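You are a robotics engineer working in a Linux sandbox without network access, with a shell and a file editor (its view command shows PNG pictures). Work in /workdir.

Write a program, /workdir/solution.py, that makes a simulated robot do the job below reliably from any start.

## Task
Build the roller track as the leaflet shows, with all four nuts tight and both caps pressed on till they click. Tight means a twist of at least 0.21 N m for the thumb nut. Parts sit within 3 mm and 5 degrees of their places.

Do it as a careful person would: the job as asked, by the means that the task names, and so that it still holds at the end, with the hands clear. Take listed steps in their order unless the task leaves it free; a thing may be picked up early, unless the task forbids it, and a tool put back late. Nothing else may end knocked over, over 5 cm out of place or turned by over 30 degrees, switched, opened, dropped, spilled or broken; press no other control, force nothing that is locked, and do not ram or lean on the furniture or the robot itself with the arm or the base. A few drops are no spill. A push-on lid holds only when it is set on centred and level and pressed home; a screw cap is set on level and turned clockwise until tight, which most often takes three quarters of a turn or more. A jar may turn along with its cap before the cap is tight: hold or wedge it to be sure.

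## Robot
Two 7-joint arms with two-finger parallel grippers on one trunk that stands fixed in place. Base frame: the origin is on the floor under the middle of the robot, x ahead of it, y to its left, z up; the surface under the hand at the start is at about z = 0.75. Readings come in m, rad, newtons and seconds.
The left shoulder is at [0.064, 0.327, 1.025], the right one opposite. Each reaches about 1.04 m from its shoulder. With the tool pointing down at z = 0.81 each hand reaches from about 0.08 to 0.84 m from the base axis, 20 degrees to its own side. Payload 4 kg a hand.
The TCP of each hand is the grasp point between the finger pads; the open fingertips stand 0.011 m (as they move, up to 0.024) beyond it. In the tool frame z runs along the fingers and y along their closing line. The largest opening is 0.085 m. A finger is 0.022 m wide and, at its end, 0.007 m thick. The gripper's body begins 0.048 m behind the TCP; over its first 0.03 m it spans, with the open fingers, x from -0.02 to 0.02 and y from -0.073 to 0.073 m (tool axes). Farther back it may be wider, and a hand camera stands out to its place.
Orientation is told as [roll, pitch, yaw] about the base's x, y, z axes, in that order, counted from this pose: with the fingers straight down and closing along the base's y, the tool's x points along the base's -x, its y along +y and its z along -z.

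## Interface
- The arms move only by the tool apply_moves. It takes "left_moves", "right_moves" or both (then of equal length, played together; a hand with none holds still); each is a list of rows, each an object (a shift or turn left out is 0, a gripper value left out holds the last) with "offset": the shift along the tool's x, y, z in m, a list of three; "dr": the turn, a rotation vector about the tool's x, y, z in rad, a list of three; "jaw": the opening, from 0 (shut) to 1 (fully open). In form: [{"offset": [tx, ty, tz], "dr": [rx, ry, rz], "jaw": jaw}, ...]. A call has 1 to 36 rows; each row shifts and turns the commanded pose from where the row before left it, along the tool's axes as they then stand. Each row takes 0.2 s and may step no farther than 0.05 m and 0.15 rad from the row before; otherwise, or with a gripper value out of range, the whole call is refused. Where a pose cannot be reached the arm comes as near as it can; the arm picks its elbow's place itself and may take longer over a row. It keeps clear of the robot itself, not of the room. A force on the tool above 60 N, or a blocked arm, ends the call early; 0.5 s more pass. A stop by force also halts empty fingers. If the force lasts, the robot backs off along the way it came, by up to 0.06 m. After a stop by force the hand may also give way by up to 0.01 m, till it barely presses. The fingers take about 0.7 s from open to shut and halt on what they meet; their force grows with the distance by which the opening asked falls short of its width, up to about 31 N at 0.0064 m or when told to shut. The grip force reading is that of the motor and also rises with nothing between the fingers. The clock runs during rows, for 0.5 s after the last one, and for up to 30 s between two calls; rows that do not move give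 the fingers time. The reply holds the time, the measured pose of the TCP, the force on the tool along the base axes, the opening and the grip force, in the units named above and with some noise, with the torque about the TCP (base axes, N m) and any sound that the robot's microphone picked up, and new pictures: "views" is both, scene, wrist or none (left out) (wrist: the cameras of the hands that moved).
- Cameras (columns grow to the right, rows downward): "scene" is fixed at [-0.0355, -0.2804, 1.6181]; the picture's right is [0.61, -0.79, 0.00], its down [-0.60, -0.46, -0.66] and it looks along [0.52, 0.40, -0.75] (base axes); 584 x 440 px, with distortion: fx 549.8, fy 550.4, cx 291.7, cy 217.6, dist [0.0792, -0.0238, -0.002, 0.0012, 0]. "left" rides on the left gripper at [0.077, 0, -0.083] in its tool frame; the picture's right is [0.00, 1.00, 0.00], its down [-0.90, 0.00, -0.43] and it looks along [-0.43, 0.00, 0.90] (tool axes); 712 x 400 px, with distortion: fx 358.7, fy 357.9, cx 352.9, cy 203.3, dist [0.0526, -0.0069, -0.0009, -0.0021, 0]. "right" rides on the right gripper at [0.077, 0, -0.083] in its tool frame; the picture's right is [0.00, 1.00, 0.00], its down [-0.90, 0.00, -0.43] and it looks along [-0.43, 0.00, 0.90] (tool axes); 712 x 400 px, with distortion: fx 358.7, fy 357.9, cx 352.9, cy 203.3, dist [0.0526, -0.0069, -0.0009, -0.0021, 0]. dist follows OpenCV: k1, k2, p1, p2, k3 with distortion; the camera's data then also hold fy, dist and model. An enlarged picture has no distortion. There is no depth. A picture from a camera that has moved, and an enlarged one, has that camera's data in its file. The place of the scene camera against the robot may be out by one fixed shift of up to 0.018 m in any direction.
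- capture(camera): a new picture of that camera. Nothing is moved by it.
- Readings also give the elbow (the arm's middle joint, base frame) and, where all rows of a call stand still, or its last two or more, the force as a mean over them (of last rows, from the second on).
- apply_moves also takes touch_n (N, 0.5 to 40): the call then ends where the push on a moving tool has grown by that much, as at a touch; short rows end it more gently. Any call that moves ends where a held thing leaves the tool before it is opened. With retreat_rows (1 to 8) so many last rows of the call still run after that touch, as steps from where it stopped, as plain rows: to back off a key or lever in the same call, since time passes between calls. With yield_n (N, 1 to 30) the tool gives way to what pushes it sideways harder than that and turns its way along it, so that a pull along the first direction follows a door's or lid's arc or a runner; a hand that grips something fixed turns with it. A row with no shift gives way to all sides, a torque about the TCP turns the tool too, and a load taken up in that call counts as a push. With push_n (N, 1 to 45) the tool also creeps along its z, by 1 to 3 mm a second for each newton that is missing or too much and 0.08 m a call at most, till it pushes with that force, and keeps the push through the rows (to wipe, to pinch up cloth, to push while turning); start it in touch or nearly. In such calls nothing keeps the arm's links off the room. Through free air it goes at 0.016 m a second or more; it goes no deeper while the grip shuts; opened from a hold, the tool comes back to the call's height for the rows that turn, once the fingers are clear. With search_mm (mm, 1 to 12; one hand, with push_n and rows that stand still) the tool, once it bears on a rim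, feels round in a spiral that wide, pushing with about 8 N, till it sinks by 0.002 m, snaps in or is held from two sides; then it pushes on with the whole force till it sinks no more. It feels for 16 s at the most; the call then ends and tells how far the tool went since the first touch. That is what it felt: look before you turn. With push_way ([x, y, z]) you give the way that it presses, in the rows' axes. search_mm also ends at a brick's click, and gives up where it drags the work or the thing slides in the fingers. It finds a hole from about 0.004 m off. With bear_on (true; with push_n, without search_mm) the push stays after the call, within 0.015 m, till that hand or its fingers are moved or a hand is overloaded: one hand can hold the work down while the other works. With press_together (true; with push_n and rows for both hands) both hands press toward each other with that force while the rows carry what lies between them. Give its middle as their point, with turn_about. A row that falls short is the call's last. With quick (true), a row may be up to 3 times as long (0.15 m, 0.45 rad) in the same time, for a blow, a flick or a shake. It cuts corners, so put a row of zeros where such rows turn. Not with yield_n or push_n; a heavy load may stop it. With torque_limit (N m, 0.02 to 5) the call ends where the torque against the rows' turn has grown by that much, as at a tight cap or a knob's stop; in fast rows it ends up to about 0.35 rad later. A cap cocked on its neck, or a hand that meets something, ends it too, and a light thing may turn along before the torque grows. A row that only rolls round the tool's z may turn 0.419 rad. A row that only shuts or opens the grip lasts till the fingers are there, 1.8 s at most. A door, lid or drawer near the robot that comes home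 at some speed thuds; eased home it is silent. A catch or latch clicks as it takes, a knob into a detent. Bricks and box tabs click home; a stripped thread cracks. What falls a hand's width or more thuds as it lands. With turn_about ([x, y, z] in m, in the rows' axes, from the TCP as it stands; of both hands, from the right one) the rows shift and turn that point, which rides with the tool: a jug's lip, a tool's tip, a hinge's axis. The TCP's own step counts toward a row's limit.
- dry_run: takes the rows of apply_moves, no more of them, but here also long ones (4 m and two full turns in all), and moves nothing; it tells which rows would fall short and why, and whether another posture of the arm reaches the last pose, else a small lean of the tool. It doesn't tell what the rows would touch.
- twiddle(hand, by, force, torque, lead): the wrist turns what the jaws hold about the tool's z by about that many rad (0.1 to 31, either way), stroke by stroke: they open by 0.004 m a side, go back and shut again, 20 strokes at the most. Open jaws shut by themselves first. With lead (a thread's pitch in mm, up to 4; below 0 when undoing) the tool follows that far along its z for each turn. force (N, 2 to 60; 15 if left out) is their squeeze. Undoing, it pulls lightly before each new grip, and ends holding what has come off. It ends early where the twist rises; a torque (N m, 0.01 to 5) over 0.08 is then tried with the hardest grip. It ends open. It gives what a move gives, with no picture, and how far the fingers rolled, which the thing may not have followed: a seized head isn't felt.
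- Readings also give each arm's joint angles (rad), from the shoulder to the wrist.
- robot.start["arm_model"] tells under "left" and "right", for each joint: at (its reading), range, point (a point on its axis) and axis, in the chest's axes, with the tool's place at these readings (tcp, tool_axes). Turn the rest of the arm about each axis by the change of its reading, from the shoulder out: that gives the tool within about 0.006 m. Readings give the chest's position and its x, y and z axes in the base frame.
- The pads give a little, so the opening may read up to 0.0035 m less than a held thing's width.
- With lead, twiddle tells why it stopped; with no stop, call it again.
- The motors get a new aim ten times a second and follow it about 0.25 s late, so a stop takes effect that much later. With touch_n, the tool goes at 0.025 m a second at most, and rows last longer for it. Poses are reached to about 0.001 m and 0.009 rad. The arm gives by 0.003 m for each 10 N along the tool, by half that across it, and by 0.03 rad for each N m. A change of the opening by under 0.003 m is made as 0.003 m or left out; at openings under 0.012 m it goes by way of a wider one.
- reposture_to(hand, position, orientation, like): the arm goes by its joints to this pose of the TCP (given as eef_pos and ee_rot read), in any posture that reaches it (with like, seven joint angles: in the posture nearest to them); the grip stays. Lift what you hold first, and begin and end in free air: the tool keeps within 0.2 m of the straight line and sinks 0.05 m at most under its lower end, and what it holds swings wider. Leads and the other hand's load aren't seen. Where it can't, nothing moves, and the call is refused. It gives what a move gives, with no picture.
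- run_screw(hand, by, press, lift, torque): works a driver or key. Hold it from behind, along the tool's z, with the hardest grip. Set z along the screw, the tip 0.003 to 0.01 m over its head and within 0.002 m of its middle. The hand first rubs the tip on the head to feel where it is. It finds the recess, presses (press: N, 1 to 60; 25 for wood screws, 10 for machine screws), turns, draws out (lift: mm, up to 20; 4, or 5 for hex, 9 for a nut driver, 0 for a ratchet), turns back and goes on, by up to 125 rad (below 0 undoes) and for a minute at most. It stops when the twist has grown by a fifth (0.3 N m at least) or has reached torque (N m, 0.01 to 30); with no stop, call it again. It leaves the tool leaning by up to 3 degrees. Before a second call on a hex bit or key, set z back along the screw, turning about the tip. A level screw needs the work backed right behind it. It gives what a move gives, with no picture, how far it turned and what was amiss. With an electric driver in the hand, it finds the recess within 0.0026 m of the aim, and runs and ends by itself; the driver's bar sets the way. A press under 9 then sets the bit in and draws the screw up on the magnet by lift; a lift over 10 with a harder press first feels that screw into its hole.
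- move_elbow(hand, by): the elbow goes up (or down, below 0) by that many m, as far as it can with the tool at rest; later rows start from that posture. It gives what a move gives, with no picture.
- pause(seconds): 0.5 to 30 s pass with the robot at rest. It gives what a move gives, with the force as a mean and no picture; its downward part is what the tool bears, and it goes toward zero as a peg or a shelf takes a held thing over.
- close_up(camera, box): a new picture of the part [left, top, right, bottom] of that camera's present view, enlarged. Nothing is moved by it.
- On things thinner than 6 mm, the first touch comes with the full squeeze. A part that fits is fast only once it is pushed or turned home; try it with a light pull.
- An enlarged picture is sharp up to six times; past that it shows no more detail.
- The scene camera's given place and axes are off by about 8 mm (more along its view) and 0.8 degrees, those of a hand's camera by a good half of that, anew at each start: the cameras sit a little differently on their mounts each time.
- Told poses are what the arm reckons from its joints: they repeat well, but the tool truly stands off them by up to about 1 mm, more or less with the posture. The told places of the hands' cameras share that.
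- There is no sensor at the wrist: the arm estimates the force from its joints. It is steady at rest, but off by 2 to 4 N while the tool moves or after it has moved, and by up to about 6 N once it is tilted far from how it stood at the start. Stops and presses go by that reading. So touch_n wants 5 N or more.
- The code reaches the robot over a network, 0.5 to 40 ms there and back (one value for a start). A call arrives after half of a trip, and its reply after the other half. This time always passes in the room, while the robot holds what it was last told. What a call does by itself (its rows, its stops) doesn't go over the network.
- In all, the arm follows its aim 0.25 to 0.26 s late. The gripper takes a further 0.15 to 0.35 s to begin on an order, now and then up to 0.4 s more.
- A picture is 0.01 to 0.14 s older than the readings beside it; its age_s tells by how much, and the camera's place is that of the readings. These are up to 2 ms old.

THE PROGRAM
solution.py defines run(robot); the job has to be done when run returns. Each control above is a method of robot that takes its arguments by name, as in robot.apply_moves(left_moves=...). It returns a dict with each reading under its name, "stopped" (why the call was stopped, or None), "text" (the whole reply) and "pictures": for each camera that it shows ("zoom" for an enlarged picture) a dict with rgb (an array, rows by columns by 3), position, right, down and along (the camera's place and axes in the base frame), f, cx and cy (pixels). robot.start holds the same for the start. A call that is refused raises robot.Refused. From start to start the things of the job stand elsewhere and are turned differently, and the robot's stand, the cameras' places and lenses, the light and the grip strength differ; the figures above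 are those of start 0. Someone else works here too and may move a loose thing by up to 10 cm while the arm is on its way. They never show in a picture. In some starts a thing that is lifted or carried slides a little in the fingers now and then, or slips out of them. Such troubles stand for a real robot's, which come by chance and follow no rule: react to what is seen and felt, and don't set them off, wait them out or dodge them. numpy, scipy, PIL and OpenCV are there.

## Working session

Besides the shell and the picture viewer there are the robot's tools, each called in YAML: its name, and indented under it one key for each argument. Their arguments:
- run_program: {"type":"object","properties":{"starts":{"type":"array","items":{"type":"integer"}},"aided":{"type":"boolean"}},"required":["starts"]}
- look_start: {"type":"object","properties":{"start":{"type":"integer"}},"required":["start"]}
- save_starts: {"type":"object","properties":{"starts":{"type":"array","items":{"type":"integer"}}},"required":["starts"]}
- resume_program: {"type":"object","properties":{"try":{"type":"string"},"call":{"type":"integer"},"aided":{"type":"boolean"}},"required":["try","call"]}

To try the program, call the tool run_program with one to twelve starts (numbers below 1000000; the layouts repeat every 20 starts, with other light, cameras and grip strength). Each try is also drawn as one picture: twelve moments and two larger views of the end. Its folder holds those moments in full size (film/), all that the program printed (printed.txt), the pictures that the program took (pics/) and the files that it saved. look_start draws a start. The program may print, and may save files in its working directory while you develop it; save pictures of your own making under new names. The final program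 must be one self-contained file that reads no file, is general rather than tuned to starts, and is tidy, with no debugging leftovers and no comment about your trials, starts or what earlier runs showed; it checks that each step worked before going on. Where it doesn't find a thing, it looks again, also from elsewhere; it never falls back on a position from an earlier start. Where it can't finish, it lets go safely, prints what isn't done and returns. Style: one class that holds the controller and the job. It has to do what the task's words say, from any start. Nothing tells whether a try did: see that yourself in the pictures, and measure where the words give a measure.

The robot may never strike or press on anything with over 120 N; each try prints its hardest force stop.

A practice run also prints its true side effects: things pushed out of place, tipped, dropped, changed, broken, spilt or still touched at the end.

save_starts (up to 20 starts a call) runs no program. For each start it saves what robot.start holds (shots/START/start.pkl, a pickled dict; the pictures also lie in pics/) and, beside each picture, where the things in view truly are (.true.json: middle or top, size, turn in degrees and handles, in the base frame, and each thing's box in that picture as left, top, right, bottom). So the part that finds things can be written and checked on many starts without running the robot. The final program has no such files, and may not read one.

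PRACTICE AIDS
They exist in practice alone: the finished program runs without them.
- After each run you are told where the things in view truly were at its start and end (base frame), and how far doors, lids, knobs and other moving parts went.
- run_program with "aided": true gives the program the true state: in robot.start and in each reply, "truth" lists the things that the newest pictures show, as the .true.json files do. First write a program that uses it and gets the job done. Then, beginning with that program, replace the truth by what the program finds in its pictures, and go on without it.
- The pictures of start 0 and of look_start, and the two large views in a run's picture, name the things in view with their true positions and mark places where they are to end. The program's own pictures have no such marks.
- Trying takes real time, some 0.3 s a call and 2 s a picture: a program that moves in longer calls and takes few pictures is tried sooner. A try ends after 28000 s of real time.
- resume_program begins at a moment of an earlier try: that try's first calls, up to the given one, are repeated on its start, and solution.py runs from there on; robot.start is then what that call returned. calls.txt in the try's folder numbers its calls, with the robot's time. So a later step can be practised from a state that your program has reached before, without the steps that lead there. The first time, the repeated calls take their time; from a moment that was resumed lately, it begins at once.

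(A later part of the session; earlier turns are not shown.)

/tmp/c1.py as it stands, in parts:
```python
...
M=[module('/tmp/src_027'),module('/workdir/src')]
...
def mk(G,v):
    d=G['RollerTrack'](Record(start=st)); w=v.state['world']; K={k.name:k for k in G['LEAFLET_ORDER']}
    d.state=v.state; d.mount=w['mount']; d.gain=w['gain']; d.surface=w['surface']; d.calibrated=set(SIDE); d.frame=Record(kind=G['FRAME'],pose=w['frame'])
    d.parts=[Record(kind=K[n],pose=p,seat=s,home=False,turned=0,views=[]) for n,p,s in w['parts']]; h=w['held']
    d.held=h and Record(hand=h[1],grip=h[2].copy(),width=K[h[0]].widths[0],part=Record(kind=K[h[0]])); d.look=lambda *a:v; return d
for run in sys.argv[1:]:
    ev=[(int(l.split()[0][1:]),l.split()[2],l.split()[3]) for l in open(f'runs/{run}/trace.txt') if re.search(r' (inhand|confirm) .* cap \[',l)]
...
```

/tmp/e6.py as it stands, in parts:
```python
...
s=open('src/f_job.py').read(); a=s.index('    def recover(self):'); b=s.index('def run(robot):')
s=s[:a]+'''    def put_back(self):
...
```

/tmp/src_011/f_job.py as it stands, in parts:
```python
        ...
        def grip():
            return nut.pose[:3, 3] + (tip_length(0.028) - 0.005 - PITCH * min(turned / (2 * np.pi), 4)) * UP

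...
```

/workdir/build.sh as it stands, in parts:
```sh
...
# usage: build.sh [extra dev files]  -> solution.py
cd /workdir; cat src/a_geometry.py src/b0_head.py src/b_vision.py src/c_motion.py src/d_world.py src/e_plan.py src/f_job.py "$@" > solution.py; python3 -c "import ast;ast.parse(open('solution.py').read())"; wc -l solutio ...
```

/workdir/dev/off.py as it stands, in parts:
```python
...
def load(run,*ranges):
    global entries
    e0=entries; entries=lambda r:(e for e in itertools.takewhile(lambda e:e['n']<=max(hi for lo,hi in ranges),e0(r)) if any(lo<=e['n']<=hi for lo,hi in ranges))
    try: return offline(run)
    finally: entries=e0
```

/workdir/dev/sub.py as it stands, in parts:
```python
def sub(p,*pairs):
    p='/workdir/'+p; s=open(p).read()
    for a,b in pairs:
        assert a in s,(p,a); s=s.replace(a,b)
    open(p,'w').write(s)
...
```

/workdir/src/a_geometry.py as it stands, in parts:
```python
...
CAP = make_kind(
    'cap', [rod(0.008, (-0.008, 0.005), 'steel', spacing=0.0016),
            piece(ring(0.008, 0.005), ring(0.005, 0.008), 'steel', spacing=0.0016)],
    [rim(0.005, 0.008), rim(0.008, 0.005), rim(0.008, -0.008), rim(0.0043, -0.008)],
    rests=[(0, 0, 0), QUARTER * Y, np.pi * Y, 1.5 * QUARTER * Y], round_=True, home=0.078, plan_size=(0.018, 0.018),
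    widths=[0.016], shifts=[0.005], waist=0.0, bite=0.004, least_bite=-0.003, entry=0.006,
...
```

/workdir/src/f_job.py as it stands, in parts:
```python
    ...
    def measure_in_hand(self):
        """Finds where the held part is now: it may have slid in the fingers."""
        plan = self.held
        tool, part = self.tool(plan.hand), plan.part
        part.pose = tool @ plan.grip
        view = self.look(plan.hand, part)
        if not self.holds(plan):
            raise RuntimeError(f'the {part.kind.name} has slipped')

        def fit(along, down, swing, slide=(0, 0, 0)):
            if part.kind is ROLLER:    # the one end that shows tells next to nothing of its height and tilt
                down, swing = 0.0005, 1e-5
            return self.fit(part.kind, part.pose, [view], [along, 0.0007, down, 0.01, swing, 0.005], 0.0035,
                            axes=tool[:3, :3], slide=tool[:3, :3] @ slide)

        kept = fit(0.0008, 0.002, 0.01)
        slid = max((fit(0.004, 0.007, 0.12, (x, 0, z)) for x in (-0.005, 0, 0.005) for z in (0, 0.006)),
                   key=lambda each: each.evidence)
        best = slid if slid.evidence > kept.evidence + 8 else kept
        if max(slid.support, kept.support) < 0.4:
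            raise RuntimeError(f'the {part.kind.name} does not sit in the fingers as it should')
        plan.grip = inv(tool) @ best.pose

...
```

```bash
cd /workdir; cat > /tmp/c4.py <<'E'
src=open('/tmp/c1.py').read(); exec(src[:src.index('for run in sys.argv')])
rows=pickle.load(open('/tmp/inhand.pkl','rb')); R=[]
for run,n,v in rows:
    r=[]
    for G,u in ((M[0],False),(M[1],False),(M[1],True)):
        v.uncluttered=u; d=mk(G,v); fits=[]; f0=d.fit; d.fit=lambda *a,**k:(fits.append(f0(*a,**k)) or fits[-1]); g0=d.held.grip.copy()
        try: d.measure_in_hand()
        except RuntimeError: pass
        if not fits: break
        k=fits[0]; s=max(fits[1:],key=lambda f:f.evidence); loc=lambda f:((inv(v.tool)@f.pose-g0)[[0,2],3]*1e3)
        r.append((k.support,s.evidence-k.evidence,loc(k),loc(s)))
    if r: R.append((run,n,r))
for j in range(3):
    print(j,'kept support pct',np.percentile([r[j][0] for *_,r in R],[0,5,25,50,75]).round(2),'margin',np.sort([r[j][1] for *_,r in R])[-12:].round(1))
for run,n,r in R:
    if max(x[1] for x in r)>5: print(run,n,' | '.join('%.2f m%.0f k%s s%s'%(x[0],x[1],x[2].round(1),x[3].round(1)) for x in r))
E
time python3 /tmp/c4.py
```

```text
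0 kept support pct [0.25 0.46 0.62 0.66 0.72] margin [ 4.   4.3  4.8  5.   5.4  5.5  6.1  6.8  6.8  7.8  8.4 20.9]
1 kept support pct [0.23 0.46 0.6  0.67 0.72] margin [ 5.4  5.6  5.9  6.1  6.3  7.1  7.6  7.7  8.4 10.  10.6 23.5]
2 kept support pct [0.25 0.57 0.76 0.81 0.84] margin [ 5.   5.5  5.8  5.9  6.1  6.4  7.3  7.3  8.4  9.7 14.3 29.6]
022_start103 495 0.56 m8 k[-0.8  2.5] s[-4.2  8. ] | 0.54 m11 k[-0.7  2.4] s[-4.1  7.8] | 0.57 m10 k[-0.7  2.8] s[ 18. -20.]
024_start132 377 0.52 m4 k[-0.6  0.1] s[-6.   8.4] | 0.46 m10 k[-1.1  1. ] s[-6.4  9. ] | 0.81 m-2 k[-0.5 -0.2] s[ 15.7 -17.8]
024_start134 431 0.60 m2 k[ 0.8 -0.3] s[ 1.8 -1.6] | 0.57 m3 k[ 0.8 -0.4] s[ 3.  -3.3] | 0.67 m6 k[ 0.7 -0.2] s[ 19.5 -22.2]
024_start135 432 0.70 m-1 k[0.8 0.4] s[ 2.  -1.1] | 0.70 m-1 k[0.8 0.4] s[ 2.  -1.1] | 0.77 m6 k[0.9 0.3] s[ 18.1 -21. ]
026_start1002 422 0.25 m21 k[-0.5 -0.4] s[5.7 0.2] | 0.23 m24 k[-0.5 -0.4] s[5.6 0.3] | 0.25 m30 k[-0.4 -0.1] s[ 19.3 -14.5]
026_start1007 462 0.49 m6 k[-0.1  0.2] s[-0.4 -0.3] | 0.49 m6 k[-0.1  0.2] s[-0.4 -0.3] | 0.75 m-6 k[-0.  0.] s[ 1.7 -0.6]
026_start1007 753 0.53 m5 k[-0. -0.] s[ 0.1 -1.2] | 0.53 m5 k[-0. -0.] s[ 0.1 -1.2] | 0.75 m-7 k[ 0.  -0.1] s[ 3.7 -2.6]
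026_start1016 433 0.36 m7 k[0.3 1.9] s[ 6.5 -4.5] | 0.42 m6 k[0.3 1.5] s[ 5.5 -3.4] | 0.40 m14 k[0.6 1. ] s[ 19.4 -20.3]
026_start1016 438 0.38 m7 k[ 0.2 -0.2] s[ 5.7 -5.7] | 0.42 m6 k[ 0.2 -0.2] s[ 6.1 -6.2] | 0.44 m7 k[ 0.7 -0.2] s[ 5.4 -5.2]
026_start1016 443 0.36 m4 k[ 0.1 -0.1] s[ 6.6 -7.5] | 0.41 m7 k[ 0.1 -0.1] s[ 6.5 -7.2] | 0.45 m6 k[ 0.1 -0.3] s[ 5.7 -6. ]
026_start1039 537 0.54 m3 k[ 0.4 -0.5] s[  9.4 -11. ] | 0.54 m5 k[ 0.4 -0.5] s[ 7.3 -8.7] | 0.68 m5 k[ 0.4 -0.3] s[ 18.1 -21. ]
026_start1079 74 0.66 m2 k[0.6 0.6] s[ 1.7 -0.7] | 0.58 m6 k[0.6 0.6] s[ 7.8 -7.4] | 0.82 m-3 k[0.4 0.8] s[0.9 0.2]
027_start1000 306 0.46 m8 k[ 1. -2.] s[ 4.2 -5.8] | 0.46 m8 k[ 1. -2.] s[ 4.1 -5.8] | 0.55 m6 k[ 0.6 -1.7] s[ 2.5 -3.7]
027_start1000 311 0.57 m5 k[0.1 0.2] s[-1.7  2. ] | 0.57 m8 k[0.1 0.2] s[-1.6  1.8] | 0.54 m8 k[-0.2  0.7] s[ 14.8 -15.2]
027_start1000 316 0.64 m-4 k[-0.1 -0.6] s[ 0.3 12.2] | 0.64 m-5 k[-0.1 -0.6] s[ 0.1 -0.8] | 0.58 m7 k[-0.5 -0.1] s[  9.7 -10.8]
027_start1000 368 0.59 m5 k[0.7 0.3] s[ 0.9 -0.1] | 0.62 m4 k[0.7 0.2] s[ 1.  -0.1] | 0.71 m5 k[0.6 0.3] s[0.8 0.1]
027_start1000 373 0.62 m1 k[ 0.3 -1.1] s[ 1.9 -2.9] | 0.62 m1 k[ 0.3 -1.1] s[ 1.9 -2.9] | 0.61 m6 k[ 0.1 -0.9] s[-0.6 -0.3]
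027_start1000 422 0.45 m6 k[0.3 0.3] s[ 2.8 15.3] | 0.45 m4 k[0.3 0.3] s[ 3.2 14.7] | 0.65 m2 k[0.5 0.2] s[ 1.2 -0.8]
027_start1059 74 0.61 m4 k[1.1 0.3] s[ 2.5 -1.6] | 0.59 m8 k[1.1 0.2] s[ 3.  -2.3] | 0.71 m1 k[0.8 0.7] s[ 1.7 -0.6]
real	0m38.954s
user	0m38.882s
sys	0m0.228s
```

```bash
cd /workdir; python3 - <<'E'
exec(open('/workdir/dev/sub.py').read())
sub('src/f_job.py',("best = slid if slid.evidence > kept.evidence + 8 else kept","best = slid if slid.evidence > kept.evidence + (12 if part.kind is CAP else 8) else kept"))
E
grep -n "kept.evidence" src/f_job.py; awk 'length>120' src/*.py; ./build.sh dev/wrap.py; rm -rf /tmp/src_028; cp -r src /tmp/src_028; df -h /workdir | tail -1
```

```text
79:        best = slid if slid.evidence > kept.evidence + (12 if part.kind is CAP else 8) else kept
1460 solution.py
/dev/vda        252G   22G   60G  27% /
```

run_program:
  starts: [121,123,125,127,140,142,144,146,148,150,152,159]

```text
start 121: the program ran to its end; ended at 1386 s after 426 calls; force stops 0; side effects: none; picture: runs/028_start121/film.png
truly, at the start (base frame, m): track frame middle [0.56, 0.075, 0.797], turned -90.0 degrees; steel roller middle [0.37, 0.375, 0.774], turned 0.0 degrees; steel roller middle [0.424, 0.375, 0.774], turned 0.0 degrees; steel roller middle [0.478, 0.375, 0.774], turned 0.0 degrees; steel roller middle [0.532, 0.375, 0.774], turned 0.0 degrees; steel roller middle [0.586, 0.375, 0.774], turned 0.0 degrees; steel roller middle [0.64, 0.375, 0.774], turned 0.0 degrees; guide rail middle [0.42, 0.08, 0.765], turned -90.0 degrees; guide rail middle [0.368, 0.08, 0.765], turned -90.0 degrees; end stop middle [0.709, -0.176, 0.77], turned -93.0 degrees; thumb nut middle [0.457, -0.142, 0.766], turned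 144.0 degrees; thumb nut middle [0.652, -0.26, 0.766], turned 10.0 degrees; peg cap middle [0.538, -0.161, 0.766], turned 3.0 degrees; thumb nut middle [0.399, -0.242, 0.766], turned 150.0 degrees; thumb nut middle [0.463, -0.342, 0.758], turned 98.0 degrees; peg cap middle [0.381, -0.296, 0.766], turned -102.0 degrees
truly, at the end (base frame, m): track frame middle [0.56, 0.074, 0.797], turned -90.0 degrees; steel roller middle [0.561, 0.215, 0.792], turned -90.0 degrees; steel roller middle [0.559, 0.164, 0.792], turned -90.0 degrees; steel roller middle [0.56, 0.115, 0.792], turned -91.0 degrees; steel roller middle [0.56, 0.014, 0.792], turned -90.0 degrees; steel roller middle [0.56, -0.035, 0.792], turned -90.0 degrees; steel roller middle [0.559, 0.064, 0.792], turned -90.0 degrees; guide rail middle [0.475, 0.09, 0.805], turned -90.0 degrees; guide rail middle [0.645, 0.09, 0.805], turned -90.0 degrees; end stop middle [0.559, -0.079, 0.813], turned -90.0 degrees; thumb nut middle [0.475, 0.189, 0.82], turned -91.0 degrees; peg cap middle [0.515, -0.079, 0.836], turned 50.0 degrees; thumb nut middle [0.645, -0.011, 0.82], turned -111.0 degrees; thumb nut middle [0.645, 0.189, 0.82], turned 107.0 degrees; peg cap middle [0.605, -0.079, 0.836], turned 21.0 degrees; marker pen middle [0.655, 0.575, 0.759], turned 7.0 degrees
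sim 1386.2 real 2164 calls 426

start 123: the program ran to its end; ended at 1544 s after 521 calls; force stops 0; side effects: none; picture: runs/028_start123/film.png
truly, at the start (base frame, m): track frame middle [0.66, 0.075, 0.797], turned -90.0 degrees; steel roller middle [0.47, 0.375, 0.774], turned 0.0 degrees; steel roller middle [0.524, 0.375, 0.774], turned 0.0 degrees; steel roller middle [0.578, 0.375, 0.774], turned 0.0 degrees; steel roller middle [0.632, 0.375, 0.774], turned 0.0 degrees; steel roller middle [0.686, 0.375, 0.774], turned 0.0 degrees; steel roller middle [0.74, 0.375, 0.774], turned 0.0 degrees; guide rail middle [0.52, 0.08, 0.765], turned -90.0 degrees; guide rail middle [0.468, 0.08, 0.765], turned -90.0 degrees; end stop middle [0.762, -0.13, 0.773], turned 90.0 degrees; thumb nut middle [0.512, -0.131, 0.766], turned -175.0 degrees; thumb nut middle [0.699, -0.341, 0.758], turned 95.0 degrees; peg cap middle [0.481, -0.236, 0.766], turned 161.0 degrees; thumb nut middle [0.607, -0.159, 0.766], turned 169.0 degrees; thumb nut middle [0.465, -0.111, 0.766], turned -138.0 degrees; peg cap middle [0.79, -0.328, 0.758], turned -158.0 degrees
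truly, at the end (base frame, m): track frame middle [0.578, 0.074, 0.797], turned -90.0 degrees; steel roller middle [0.579, 0.214, 0.792], turned -90.0 degrees; steel roller middle [0.579, 0.164, 0.792], turned -90.0 degrees; steel roller middle [0.579, 0.114, 0.792], turned -90.0 degrees; steel roller middle [0.579, 0.015, 0.792], turned -90.0 degrees; steel roller middle [0.579, -0.035, 0.792], turned -90.0 degrees; steel roller middle [0.58, 0.064, 0.792], turned -90.0 degrees; guide rail middle [0.492, 0.088, 0.805], turned -90.0 degrees; guide rail middle [0.663, 0.09, 0.805], turned -90.0 degrees; end stop middle [0.578, -0.079, 0.813], turned 90.0 degrees; thumb nut middle [0.493, -0.011, 0.82], turned -138.0 degrees; thumb nut middle [0.662, 0.19, 0.82], turned 131.0 degrees; peg cap middle [0.533, -0.079, 0.836], turned -163.0 degrees; thumb nut middle [0.492, 0.189, 0.82], turned -173.0 degrees; thumb nut middle [0.663, -0.01, 0.82], turned 6.0 degrees; peg cap middle [0.623, -0.079, 0.836], turned -170.0 degrees
sim 1543.6 real 2245 calls 521

start 125: the program ran to its end; ended at 1582 s after 541 calls; force stops 0; side effects: none; picture: runs/028_start125/film.png
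truly, at the start (base frame, m): track frame middle [0.668, 0.078, 0.797], turned -90.0 degrees; steel roller middle [0.479, 0.379, 0.774], turned 0.0 degrees; steel roller middle [0.533, 0.379, 0.774], turned 0.0 degrees; steel roller middle [0.587, 0.378, 0.774], turned 0.0 degrees; steel roller middle [0.641, 0.378, 0.774], turned 0.0 degrees; steel roller middle [0.695, 0.378, 0.774], turned 0.0 degrees; steel roller middle [0.749, 0.378, 0.774], turned 0.0 degrees; guide rail middle [0.528, 0.084, 0.765], turned -90.0 degrees; guide rail middle [0.476, 0.084, 0.765], turned -90.0 degrees; end stop middle [0.793, -0.232, 0.771], turned -145.0 degrees; thumb nut middle [0.705, -0.126, 0.766], turned 81.0 degrees; thumb nut middle [0.566, -0.311, 0.766], turned 12.0 degrees; peg cap middle [0.509, -0.09, 0.766], turned 51.0 degrees; thumb nut middle [0.556, -0.15, 0.766], turned 119.0 degrees; thumb nut middle [0.751, -0.338, 0.758], turned -25.0 degrees; peg cap middle [0.453, -0.191, 0.766], turned 79.0 degrees
truly, at the end (base frame, m): track frame middle [0.575, 0.078, 0.797], turned -89.0 degrees; steel roller middle [0.576, 0.218, 0.792], turned -89.0 degrees; steel roller middle [0.576, 0.168, 0.792], turned -89.0 degrees; steel roller middle [0.577, 0.118, 0.792], turned -89.0 degrees; steel roller middle [0.579, -0.031, 0.792], turned -89.0 degrees; steel roller middle [0.578, 0.068, 0.792], turned -89.0 degrees; guide rail middle [0.489, 0.092, 0.805], turned -89.0 degrees; guide rail middle [0.661, 0.094, 0.805], turned -89.0 degrees; end stop middle [0.578, -0.075, 0.813], turned 91.0 degrees; thumb nut middle [0.489, 0.192, 0.82], turned -12.0 degrees; thumb nut middle [0.659, 0.194, 0.82], turned 4.0 degrees; peg cap middle [0.622, -0.074, 0.836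], turned 96.0 degrees
sim 1581.9 real 2453 calls 541

start 127: the program ran to its end; ended at 1541 s after 468 calls; force stops 0; side effects: none; picture: runs/028_start127/film.png
truly, at the start (base frame, m): track frame middle [0.51, 0.025, 0.797], turned -90.0 degrees; steel roller middle [0.32, 0.325, 0.774], turned 0.0 degrees; steel roller middle [0.374, 0.325, 0.774], turned 0.0 degrees; steel roller middle [0.428, 0.325, 0.774], turned 0.0 degrees; steel roller middle [0.482, 0.325, 0.774], turned 0.0 degrees; steel roller middle [0.536, 0.325, 0.774], turned 0.0 degrees; steel roller middle [0.59, 0.325, 0.774], turned 0.0 degrees; guide rail middle [0.37, 0.03, 0.765], turned -90.0 degrees; guide rail middle [0.318, 0.03, 0.765], turned -90.0 degrees; end stop middle [0.481, -0.167, 0.773], turned 88.0 degrees; thumb nut middle [0.429, -0.28, 0.766], turned -117.0 degrees; thumb nut middle [0.282, -0.158, 0.761], turned 122.0 degrees; peg cap middle [0.657, -0.207, 0.758], turned -79.0 degrees; thumb nut middle [0.656, -0.139, 0.758], turned 10.0 degrees; thumb nut middle [0.314, -0.359, 0.766], turned -75.0 degrees; peg cap middle [0.441, -0.366, 0.766], turned 123.0 degrees
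truly, at the end (base frame, m): track frame middle [0.51, 0.025, 0.797], turned -90.0 degrees; steel roller middle [0.51, 0.165, 0.792], turned -90.0 degrees; steel roller middle [0.51, 0.115, 0.792], turned 90.0 degrees; steel roller middle [0.51, 0.064, 0.792], turned -90.0 degrees; steel roller middle [0.508, -0.035, 0.792], turned -90.0 degrees; steel roller middle [0.509, -0.085, 0.792], turned -90.0 degrees; steel roller middle [0.51, 0.015, 0.792], turned -90.0 degrees; guide rail middle [0.424, 0.039, 0.805], turned -90.0 degrees; guide rail middle [0.595, 0.039, 0.805], turned -90.0 degrees; end stop middle [0.509, -0.128, 0.813], turned -90.0 degrees; thumb nut middle [0.425, -0.06, 0.82], turned -163.0 degrees; thumb nut middle [0.595, 0.14, 0.82], turned 7.0 degrees; peg cap middle [0.555, -0.128, 0.836], turned -170.0 degrees; marker pen middle [0.605, 0.525, 0.759], turned 7.0 degrees; new tape roll middle [0.605, 0.615, 0.774], turned -90.0 degrees
truly, parts that move: flat cup carton second long base flap turns from 90 (shut) to 0 (open) degrees: 0 at the start, 0 to 0 on the way, 0 at the end; flat cup carton first short base flap turns from 90 (shut) to 0 (open) degrees: 0.1 at the start, 0.1 to 0.1 on the way, 0.1 at the end
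At 343 s: the fingers did not close on the thumb nut as they should.
sim 1540.5 real 2422 calls 468

start 140: the program ran to its end; ended at 1354 s after 424 calls; force stops 0; side effects: none; picture: runs/028_start140/film.png
truly, at the start (base frame, m): track frame middle [0.51, 0.125, 0.797], turned -90.0 degrees; steel roller middle [0.32, 0.425, 0.774], turned 0.0 degrees; steel roller middle [0.374, 0.425, 0.774], turned 0.0 degrees; steel roller middle [0.428, 0.425, 0.774], turned 0.0 degrees; steel roller middle [0.482, 0.425, 0.774], turned 0.0 degrees; steel roller middle [0.536, 0.425, 0.774], turned 0.0 degrees; steel roller middle [0.59, 0.425, 0.774], turned 0.0 degrees; guide rail middle [0.37, 0.13, 0.765], turned -90.0 degrees; guide rail middle [0.318, 0.13, 0.765], turned -90.0 degrees; end stop middle [0.378, -0.102, 0.773], turned -101.0 degrees; thumb nut middle [0.363, -0.17, 0.766], turned 109.0 degrees; thumb nut middle [0.626, -0.27, 0.762], turned -45.0 degrees; peg cap middle [0.657, -0.069, 0.758], turned 140.0 degrees; thumb nut middle [0.579, -0.155, 0.766], turned 29.0 degrees; thumb nut middle [0.506, -0.291, 0.758], turned 33.0 degrees; peg cap middle [0.551, -0.252, 0.766], turned 159.0 degrees
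truly, at the end (base frame, m): track frame middle [0.51, 0.125, 0.797], turned -90.0 degrees; steel roller middle [0.508, 0.265, 0.792], turned -91.0 degrees; steel roller middle [0.511, 0.215, 0.792], turned -90.0 degrees; steel roller middle [0.51, 0.165, 0.792], turned -90.0 degrees; steel roller middle [0.509, 0.066, 0.792], turned -90.0 degrees; steel roller middle [0.509, 0.015, 0.792], turned -90.0 degrees; steel roller middle [0.511, 0.115, 0.792], turned -90.0 degrees; guide rail middle [0.424, 0.141, 0.805], turned -90.0 degrees; guide rail middle [0.595, 0.14, 0.805], turned -90.0 degrees; end stop middle [0.51, -0.027, 0.813], turned -90.0 degrees; thumb nut middle [0.425, 0.24, 0.82], turned 124.0 degrees; thumb nut middle [0.595, 0.04, 0.82], turned -69.0 degrees; thumb nut middle [0.425, 0.04, 0.82], turned -83.0 degrees; thumb nut middle [0.595, 0.24, 0.82], turned 101.0 degrees; peg cap middle [0.555, -0.028, 0.836], turned 159.0 degrees; marker pen middle [0.605, 0.625, 0.759], turned 7.0 degrees
truly, parts that move: used tissue carton first short base flap turns from 90 (shut) to 0 (open) degrees: -8.8 at the start, -8.8 to -8.8 on the way, -8.8 at the end; flat cup carton first short base flap turns from 90 (shut) to 0 (open) degrees: 0.1 at the start, 0.1 to 0.1 on the way, 0.1 at the end; flat biscuit carton first short base flap turns from 90 (shut) to 0 (open) degrees: 0.1 at the start, 0.1 to 0.1 on the way, 0.1 at the end; flat cup carton second long base flap turns from 90 (shut) to 0 (open) degrees: 0 at the start, 0 to 0 on the way, 0 at the end; flat sock carton second long base flap turns from 90 (shut) to 0 (open) degrees: -0 at the start, -0 to -0 on the way, -0 at the end; flat sock carton first long base flap turns from 90 (shut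) to 0 (open) degrees: 0 at the start, 0 to 0 on the way, 0 at the end; flat biscuit carton first long base flap turns from 90 (shut) to 0 (open) degrees: 0 at the start, 0 to 0 on the way, 0 at the end; flat cup carton first long base flap turns from 90 (shut) to 0 (open) degrees: 0 at the start, 0 to 0 on the way, 0 at the end
sim 1354.1 real 2093 calls 424

start 142: the program ran to its end; ended at 1588 s after 509 calls; force stops 0; side effects: none; picture: runs/028_start142/film.png
truly, at the start (base frame, m): track frame middle [0.71, -0.025, 0.797], turned -90.0 degrees; steel roller middle [0.52, 0.275, 0.774], turned 0.0 degrees; steel roller middle [0.574, 0.275, 0.774], turned 0.0 degrees; steel roller middle [0.628, 0.275, 0.774], turned 0.0 degrees; steel roller middle [0.682, 0.275, 0.774], turned 0.0 degrees; steel roller middle [0.736, 0.275, 0.774], turned 0.0 degrees; steel roller middle [0.79, 0.275, 0.774], turned 0.0 degrees; guide rail middle [0.57, -0.02, 0.765], turned -90.0 degrees; guide rail middle [0.518, -0.02, 0.765], turned -90.0 degrees; end stop middle [0.685, -0.248, 0.773], turned -90.0 degrees; thumb nut middle [0.585, -0.252, 0.766], turned 115.0 degrees; thumb nut middle [0.69, -0.36, 0.766], turned -49.0 degrees; peg cap middle [0.702, -0.288, 0.766], turned -146.0 degrees; thumb nut middle [0.858, -0.209, 0.758], turned -102.0 degrees; thumb nut middle [0.765, -0.439, 0.758], turned -4.0 degrees; peg cap middle [0.688, -0.432, 0.758], turned 7.0 degrees
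truly, at the end (base frame, m): track frame middle [0.615, -0.017, 0.797], turned -85.0 degrees; steel roller middle [0.605, 0.123, 0.792], turned -85.0 degrees; steel roller middle [0.609, 0.073, 0.792], turned -85.0 degrees; steel roller middle [0.61, 0.023, 0.792], turned -85.0 degrees; steel roller middle [0.622, -0.076, 0.792], turned -85.0 degrees; steel roller middle [0.626, -0.126, 0.792], turned -85.0 degrees; steel roller middle [0.618, -0.027, 0.792], turned 95.0 degrees; guide rail middle [0.528, -0.009, 0.805], turned -85.0 degrees; guide rail middle [0.699, 0.007, 0.805], turned -85.0 degrees; end stop middle [0.627, -0.169, 0.813], turned -85.0 degrees; thumb nut middle [0.537, -0.109, 0.82], turned 69.0 degrees; thumb nut middle [0.707, -0.094, 0.82], turned -42.0 degrees; peg cap middle [0.583, -0.173, 0.836], turned -128.0 degrees; thumb nut middle [0.52, 0.09, 0.82], turned -106.0 degrees; thumb nut middle [0.689, 0.105, 0.82], turned 15.0 degrees; peg cap middle [0.673, -0.165, 0.836], turned 37.0 degrees
sim 1587.9 real 2340 calls 509

start 144: the program ran to its end; ended at 1691 s after 561 calls; force stops 0; side effects: none; picture: runs/028_start144/film.png
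truly, at the start (base frame, m): track frame middle [0.71, -0.075, 0.797], turned -90.0 degrees; steel roller middle [0.52, 0.225, 0.774], turned 0.0 degrees; steel roller middle [0.574, 0.225, 0.774], turned 0.0 degrees; steel roller middle [0.628, 0.225, 0.774], turned 0.0 degrees; steel roller middle [0.682, 0.225, 0.774], turned 0.0 degrees; steel roller middle [0.736, 0.225, 0.774], turned 0.0 degrees; steel roller middle [0.79, 0.225, 0.774], turned 0.0 degrees; guide rail middle [0.57, -0.07, 0.765], turned -90.0 degrees; guide rail middle [0.518, -0.07, 0.765], turned -90.0 degrees; end stop middle [0.582, -0.316, 0.773], turned -34.0 degrees; thumb nut middle [0.859, -0.222, 0.758], turned 149.0 degrees; thumb nut middle [0.784, -0.442, 0.766], turned -83.0 degrees; peg cap middle [0.726, -0.338, 0.766], turned -23.0 degrees; thumb nut middle [0.812, -0.382, 0.766], turned -177.0 degrees; thumb nut middle [0.498, -0.352, 0.766], turned 52.0 degrees; peg cap middle [0.643, -0.414, 0.766], turned 28.0 degrees
truly, at the end (base frame, m): track frame middle [0.591, -0.075, 0.797], turned -90.0 degrees; steel roller middle [0.591, 0.065, 0.792], turned 90.0 degrees; steel roller middle [0.592, 0.015, 0.792], turned -90.0 degrees; steel roller middle [0.591, -0.035, 0.792], turned -89.0 degrees; steel roller middle [0.593, -0.134, 0.792], turned -89.0 degrees; steel roller middle [0.594, -0.185, 0.792], turned -89.0 degrees; steel roller middle [0.593, -0.085, 0.792], turned -89.0 degrees; guide rail middle [0.506, -0.062, 0.805], turned -90.0 degrees; guide rail middle [0.676, -0.058, 0.805], turned -89.0 degrees; end stop middle [0.593, -0.228, 0.813], turned -89.0 degrees; thumb nut middle [0.505, 0.039, 0.82], turned 159.0 degrees; thumb nut middle [0.675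, 0.041, 0.82], turned -28.0 degrees; peg cap middle [0.548, -0.228, 0.836], turned -4.0 degrees; thumb nut middle [0.677, -0.159, 0.82], turned 174.0 degrees; thumb nut middle [0.507, -0.161, 0.82], turned -53.0 degrees; peg cap middle [0.638, -0.228, 0.836], turned 52.0 degrees
truly, parts that move: flat cup carton first short base flap turns from 90 (shut) to 0 (open) degrees: 0.1 at the start, 0.1 to 0.1 on the way, 0.1 at the end
At 590 s: the fingers did not close on the thumb nut as they should.
sim 1691.1 real 2619 calls 561

start 146: the program ran to its end; ended at 1583 s after 507 calls; force stops 0; side effects: none; picture: runs/028_start146/film.png
truly, at the start (base frame, m): track frame middle [0.71, -0.025, 0.797], turned -90.0 degrees; steel roller middle [0.52, 0.275, 0.774], turned 0.0 degrees; steel roller middle [0.574, 0.275, 0.774], turned 0.0 degrees; steel roller middle [0.628, 0.275, 0.774], turned 0.0 degrees; steel roller middle [0.682, 0.275, 0.774], turned 0.0 degrees; steel roller middle [0.736, 0.275, 0.774], turned 0.0 degrees; steel roller middle [0.79, 0.275, 0.774], turned 0.0 degrees; guide rail middle [0.57, -0.02, 0.765], turned -90.0 degrees; guide rail middle [0.518, -0.02, 0.765], turned -90.0 degrees; end stop middle [0.685, -0.248, 0.773], turned -90.0 degrees; thumb nut middle [0.791, -0.264, 0.766], turned 6.0 degrees; thumb nut middle [0.508, -0.413, 0.766], turned -62.0 degrees; peg cap middle [0.551, -0.246, 0.766], turned -91.0 degrees; thumb nut middle [0.522, -0.302, 0.766], turned -166.0 degrees; thumb nut middle [0.839, -0.359, 0.758], turned 11.0 degrees; peg cap middle [0.741, -0.374, 0.766], turned 52.0 degrees
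truly, at the end (base frame, m): track frame middle [0.615, -0.021, 0.797], turned -88.0 degrees; steel roller middle [0.612, 0.119, 0.792], turned -88.0 degrees; steel roller middle [0.614, 0.069, 0.792], turned -88.0 degrees; steel roller middle [0.615, 0.019, 0.792], turned -88.0 degrees; steel roller middle [0.619, -0.08, 0.792], turned -88.0 degrees; steel roller middle [0.621, -0.131, 0.792], turned -88.0 degrees; steel roller middle [0.616, -0.03, 0.792], turned 92.0 degrees; guide rail middle [0.529, -0.008, 0.805], turned -88.0 degrees; guide rail middle [0.7, -0.003, 0.805], turned -88.0 degrees; end stop middle [0.62, -0.174, 0.813], turned -88.0 degrees; thumb nut middle [0.526, 0.091, 0.82], turned -5.0 degrees; thumb nut middle [0.696, 0.097, 0.82], turned -11.0 degrees; peg cap middle [0.665, -0.172, 0.836], turned 113.0 degrees
sim 1582.6 real 2501 calls 507

start 148: the program ran to its end; ended at 1708 s after 472 calls; force stops 0; side effects: none; picture: runs/028_start148/film.png
truly, at the start (base frame, m): track frame middle [0.51, 0.025, 0.797], turned -90.0 degrees; steel roller middle [0.32, 0.325, 0.774], turned 0.0 degrees; steel roller middle [0.374, 0.325, 0.774], turned 0.0 degrees; steel roller middle [0.428, 0.325, 0.774], turned 0.0 degrees; steel roller middle [0.482, 0.325, 0.774], turned 0.0 degrees; steel roller middle [0.536, 0.325, 0.774], turned 0.0 degrees; steel roller middle [0.59, 0.325, 0.774], turned 0.0 degrees; guide rail middle [0.37, 0.03, 0.765], turned -90.0 degrees; guide rail middle [0.318, 0.03, 0.765], turned -90.0 degrees; end stop middle [0.38, -0.2, 0.773], turned 60.0 degrees; thumb nut middle [0.549, -0.276, 0.766], turned -57.0 degrees; thumb nut middle [0.495, -0.363, 0.766], turned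 -166.0 degrees; peg cap middle [0.436, -0.286, 0.766], turned -19.0 degrees; thumb nut middle [0.635, -0.23, 0.758], turned -106.0 degrees; thumb nut middle [0.325, -0.324, 0.766], turned 51.0 degrees; peg cap middle [0.631, -0.318, 0.758], turned 167.0 degrees
truly, at the end (base frame, m): track frame middle [0.51, 0.025, 0.797], turned -90.0 degrees; steel roller middle [0.509, 0.165, 0.792], turned -90.0 degrees; steel roller middle [0.509, 0.115, 0.792], turned -90.0 degrees; steel roller middle [0.508, 0.065, 0.792], turned -90.0 degrees; steel roller middle [0.511, -0.036, 0.792], turned -90.0 degrees; steel roller middle [0.509, -0.085, 0.792], turned -90.0 degrees; steel roller middle [0.51, 0.015, 0.792], turned -90.0 degrees; guide rail middle [0.425, 0.041, 0.805], turned -90.0 degrees; guide rail middle [0.595, 0.04, 0.805], turned -90.0 degrees; end stop middle [0.509, -0.128, 0.813], turned 90.0 degrees; thumb nut middle [0.425, 0.14, 0.82], turned -82.0 degrees; thumb nut middle [0.595, -0.06, 0.82], turned -57.0 degrees; peg cap middle [0.465, -0.128, 0.836], turned -101.0 degrees; thumb nut middle [0.425, -0.06, 0.82], turned -160.0 degrees; thumb nut middle [0.595, 0.14, 0.82], turned 135.0 degrees; peg cap middle [0.555, -0.128, 0.836], turned 165.0 degrees
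At 1514 s: the fingers did not close on the end stop as they should.
sim 1708.3 real 2691 calls 472

start 150: the program ran to its end; ended at 1766 s after 469 calls; force stops 0; side effects: none; picture: runs/028_start150/film.png
truly, at the start (base frame, m): track frame middle [0.56, 0.125, 0.797], turned -90.0 degrees; steel roller middle [0.37, 0.425, 0.774], turned 0.0 degrees; steel roller middle [0.424, 0.425, 0.774], turned 0.0 degrees; steel roller middle [0.478, 0.425, 0.774], turned 0.0 degrees; steel roller middle [0.532, 0.425, 0.774], turned 0.0 degrees; steel roller middle [0.586, 0.425, 0.774], turned 0.0 degrees; steel roller middle [0.64, 0.425, 0.774], turned 0.0 degrees; guide rail middle [0.42, 0.13, 0.765], turned -90.0 degrees; guide rail middle [0.368, 0.13, 0.765], turned -90.0 degrees; end stop middle [0.535, -0.098, 0.773], turned -90.0 degrees; thumb nut middle [0.411, -0.125, 0.766], turned 9.0 degrees; thumb nut middle [0.478, -0.228, 0.766], turned 28.0 degrees; peg cap middle [0.517, -0.16, 0.766], turned 104.0 degrees; thumb nut middle [0.556, -0.141, 0.766], turned -73.0 degrees; thumb nut middle [0.469, -0.289, 0.758], turned 45.0 degrees; peg cap middle [0.655, -0.208, 0.766], turned -101.0 degrees
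truly, at the end (base frame, m): track frame middle [0.56, 0.124, 0.797], turned -90.0 degrees; steel roller middle [0.558, 0.265, 0.792], turned -90.0 degrees; steel roller middle [0.559, 0.214, 0.792], turned -90.0 degrees; steel roller middle [0.561, 0.165, 0.792], turned -90.0 degrees; steel roller middle [0.559, 0.064, 0.792], turned -90.0 degrees; steel roller middle [0.56, 0.015, 0.792], turned -90.0 degrees; steel roller middle [0.559, 0.114, 0.792], turned -90.0 degrees; guide rail middle [0.475, 0.14, 0.805], turned -90.0 degrees; guide rail middle [0.644, 0.14, 0.805], turned -90.0 degrees; end stop middle [0.559, -0.028, 0.813], turned -90.0 degrees; thumb nut middle [0.475, 0.24, 0.82], turned 8.0 degrees; thumb nut middle [0.645, 0.039, 0.82], turned -66.0 degrees; peg cap middle [0.515, -0.029, 0.836], turned 72.0 degrees; thumb nut middle [0.475, 0.04, 0.82], turned -13.0 degrees; thumb nut middle [0.645, 0.239, 0.82], turned 38.0 degrees; peg cap middle [0.605, -0.029, 0.836], turned -177.0 degrees
At 1640 s: the fingers did not close on the cap as they should.
sim 1766.2 real 3119 calls 469

start 152: the program ran to its end; ended at 1438 s after 431 calls; force stops 0; side effects: none; picture: runs/028_start152/film.png
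truly, at the start (base frame, m): track frame middle [0.61, -0.025, 0.797], turned -90.0 degrees; steel roller middle [0.42, 0.275, 0.774], turned 0.0 degrees; steel roller middle [0.474, 0.275, 0.774], turned 0.0 degrees; steel roller middle [0.528, 0.275, 0.774], turned 0.0 degrees; steel roller middle [0.582, 0.275, 0.774], turned 0.0 degrees; steel roller middle [0.636, 0.275, 0.774], turned 0.0 degrees; steel roller middle [0.69, 0.275, 0.774], turned 0.0 degrees; guide rail middle [0.47, -0.02, 0.765], turned -90.0 degrees; guide rail middle [0.418, -0.02, 0.765], turned -90.0 degrees; end stop middle [0.695, -0.34, 0.773], turned 164.0 degrees; thumb nut middle [0.482, -0.258, 0.766], turned -150.0 degrees; thumb nut middle [0.505, -0.353, 0.766], turned -88.0 degrees; peg cap middle [0.582, -0.217, 0.766], turned 28.0 degrees; thumb nut middle [0.712, -0.226, 0.766], turned -71.0 degrees; thumb nut middle [0.452, -0.429, 0.759], turned 44.0 degrees; peg cap middle [0.458, -0.381, 0.766], turned -176.0 degrees
truly, at the end (base frame, m): track frame middle [0.61, -0.025, 0.797], turned -90.0 degrees; steel roller middle [0.61, 0.115, 0.792], turned -90.0 degrees; steel roller middle [0.61, 0.064, 0.792], turned -90.0 degrees; steel roller middle [0.609, 0.015, 0.792], turned -90.0 degrees; steel roller middle [0.61, -0.084, 0.792], turned -90.0 degrees; steel roller middle [0.608, -0.134, 0.792], turned -90.0 degrees; steel roller middle [0.609, -0.035, 0.792], turned -90.0 degrees; guide rail middle [0.525, -0.01, 0.805], turned -90.0 degrees; guide rail middle [0.695, -0.01, 0.805], turned -90.0 degrees; end stop middle [0.61, -0.178, 0.813], turned 90.0 degrees; thumb nut middle [0.525, 0.09, 0.82], turned -139.0 degrees; thumb nut middle [0.695, -0.11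, 0.82], turned -38.0 degrees; peg cap middle [0.565, -0.178, 0.836], turned -51.0 degrees; thumb nut middle [0.695, 0.09, 0.82], turned 169.0 degrees; peg cap middle [0.655, -0.178, 0.836], turned -99.0 degrees
truly, parts that move: flat cup carton first short base flap turns from 90 (shut) to 0 (open) degrees: 0.1 at the start, 0.1 to 0.1 on the way, 0.1 at the end
sim 1438.4 real 2360 calls 431

start 159: the program ran to its end; ended at 1685 s after 553 calls; force stops 0; side effects: none; picture: runs/028_start159/film.png
truly, at the start (base frame, m): track frame middle [0.61, 0.075, 0.797], turned -90.0 degrees; steel roller middle [0.42, 0.375, 0.774], turned 0.0 degrees; steel roller middle [0.474, 0.375, 0.774], turned 0.0 degrees; steel roller middle [0.528, 0.375, 0.774], turned 0.0 degrees; steel roller middle [0.582, 0.375, 0.774], turned 0.0 degrees; steel roller middle [0.636, 0.375, 0.774], turned 0.0 degrees; steel roller middle [0.69, 0.375, 0.774], turned 0.0 degrees; guide rail middle [0.47, 0.08, 0.765], turned -90.0 degrees; guide rail middle [0.418, 0.08, 0.765], turned -90.0 degrees; end stop middle [0.524, -0.174, 0.773], turned 91.0 degrees; thumb nut middle [0.755, -0.031, 0.758], turned -67.0 degrees; thumb nut middle [0.445, -0.308, 0.766], turned -151.0 degrees; peg cap middle [0.692, -0.201, 0.766], turned -120.0 degrees; thumb nut middle [0.455, -0.12, 0.766], turned -24.0 degrees; thumb nut middle [0.395, -0.168, 0.766], turned 101.0 degrees; peg cap middle [0.594, -0.351, 0.758], turned -1.0 degrees
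truly, at the end (base frame, m): track frame middle [0.572, 0.077, 0.797], turned -89.0 degrees; steel roller middle [0.568, 0.216, 0.792], turned -89.0 degrees; steel roller middle [0.569, 0.166, 0.792], turned -89.0 degrees; steel roller middle [0.572, 0.116, 0.792], turned -89.0 degrees; steel roller middle [0.574, 0.016, 0.792], turned -89.0 degrees; steel roller middle [0.575, -0.033, 0.792], turned -89.0 degrees; steel roller middle [0.572, 0.066, 0.792], turned -89.0 degrees; guide rail middle [0.486, 0.09, 0.805], turned -89.0 degrees; guide rail middle [0.656, 0.094, 0.805], turned -88.0 degrees; end stop middle [0.576, -0.077, 0.813], turned 91.0 degrees; thumb nut middle [0.489, -0.01, 0.82], turned -107.0 degrees; thumb nut middle [0.654, 0.193, 0.82], turned -154.0 degrees; thumb nut middle [0.659, -0.006, 0.82], turned 122.0 degrees; peg cap middle [0.621, -0.075, 0.836], turned 28.0 degrees
truly, parts that move: flat sock carton first long base flap turns from 90 (shut) to 0 (open) degrees: 0 at the start, 0 to 0 on the way, 0 at the end; flat cup carton second long base flap turns from 90 (shut) to 0 (open) degrees: 0 at the start, 0 to 0 on the way, 0 at the end; used tissue carton first long base flap turns from 90 (shut) to 0 (open) degrees: -9.8 at the start, -9.8 to -9.8 on the way, -9.8 at the end
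At 280 s: the left hand did not get where it was going (stopped in row 5 (left hand): the held thing left the tool; the commanded pose is now the measured one).
sim 1684.8 real 2553 calls 553
```

```bash
cd /workdir; for s in 121 123 125 127 140 142 144 146 148 150 152 159; do r=runs/028_start$s; echo "$s torque stops $(grep -c 'rose to the torque' $r/trace.txt) snaps $(grep -c 'snap' $r/trace.txt) troubles $(grep -c TROUBLE $r/trace.txt) confirm $(grep -c 'confirm True' $r/trace.txt)/$(grep -c 'confirm ' $r/trace.txt)"; done; ls runs/028_start121 runs/028_start121/film; grep -h survey runs/028_*/trace.txt | sed 's/frame.*true yaw//' | cut -c1-260 | grep -o "('cap.*" | tr '\n' ' '
```

```text
121 torque stops 4 snaps 2 troubles 0 confirm 19/19
123 torque stops 4 snaps 2 troubles 0 confirm 19/19
125 torque stops 4 snaps 2 troubles 0 confirm 19/19
127 torque stops 4 snaps 2 troubles 1 confirm 19/19
140 torque stops 4 snaps 2 troubles 0 confirm 19/19
142 torque stops 4 snaps 2 troubles 0 confirm 19/19
144 torque stops 4 snaps 2 troubles 1 confirm 19/19
146 torque stops 4 snaps 2 troubles 0 confirm 19/19
148 torque stops 4 snaps 2 troubles 1 confirm 19/19
150 torque stops 4 snaps 2 troubles 1 confirm 19/19
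152 torque stops 4 snaps 2 troubles 0 confirm 19/19
159 torque stops 4 snaps 2 troubles 1 confirm 19/19
runs/028_start121:
calls.txt
film
film.png
log.pkl
pics
printed.txt
solution.py
trace.txt

runs/028_start121/film:
00_0s.png
01_38s.png
02_67s.png
03_120s.png
04_170s.png
05_216s.png
06_299s.png
07_387s.png
08_646s.png
09_1048s.png
10_1204s.png
11_1386s.png
('cap', [0.77, 0.76])] ('cap', [0.75, 0.74])] ('cap', [0.77, 0.76])] ('cap', [0.77, 0.75])] ('cap', [0.76, 0.76])] ('cap', [0.76, 0.75])] ('cap', [0.78, 0.77])] ('cap', [0.79, 0.77])] ('cap', [0.78, 0.77])] ('cap', [0.78, 0.66])] ('cap', [0.72, 0.69])] ('cap', [0.76, 0.73])] ('cap', [0.76, 0.74])] ('cap', [0.78, 0.73])] ('cap', [0.75, 0.74])] ('cap', [0.76, 0.75])] ('cap', [0.76, 0.69])] ('cap', [0.77, 0.77])] ('cap', [0.78, 0.75])] ('cap', [0.79, 0.79])] ('cap', [0.75, 0.74])] ('cap', [0.78, 0.74])] ('cap', [0.77, 0.74])] ('cap', [0.76])] ('cap', [0.75, 0.73])] ('cap', [0.87, 0.78])] ('cap', [0.85, 0.75])] ('cap', [0.85, 0.79])] 
```

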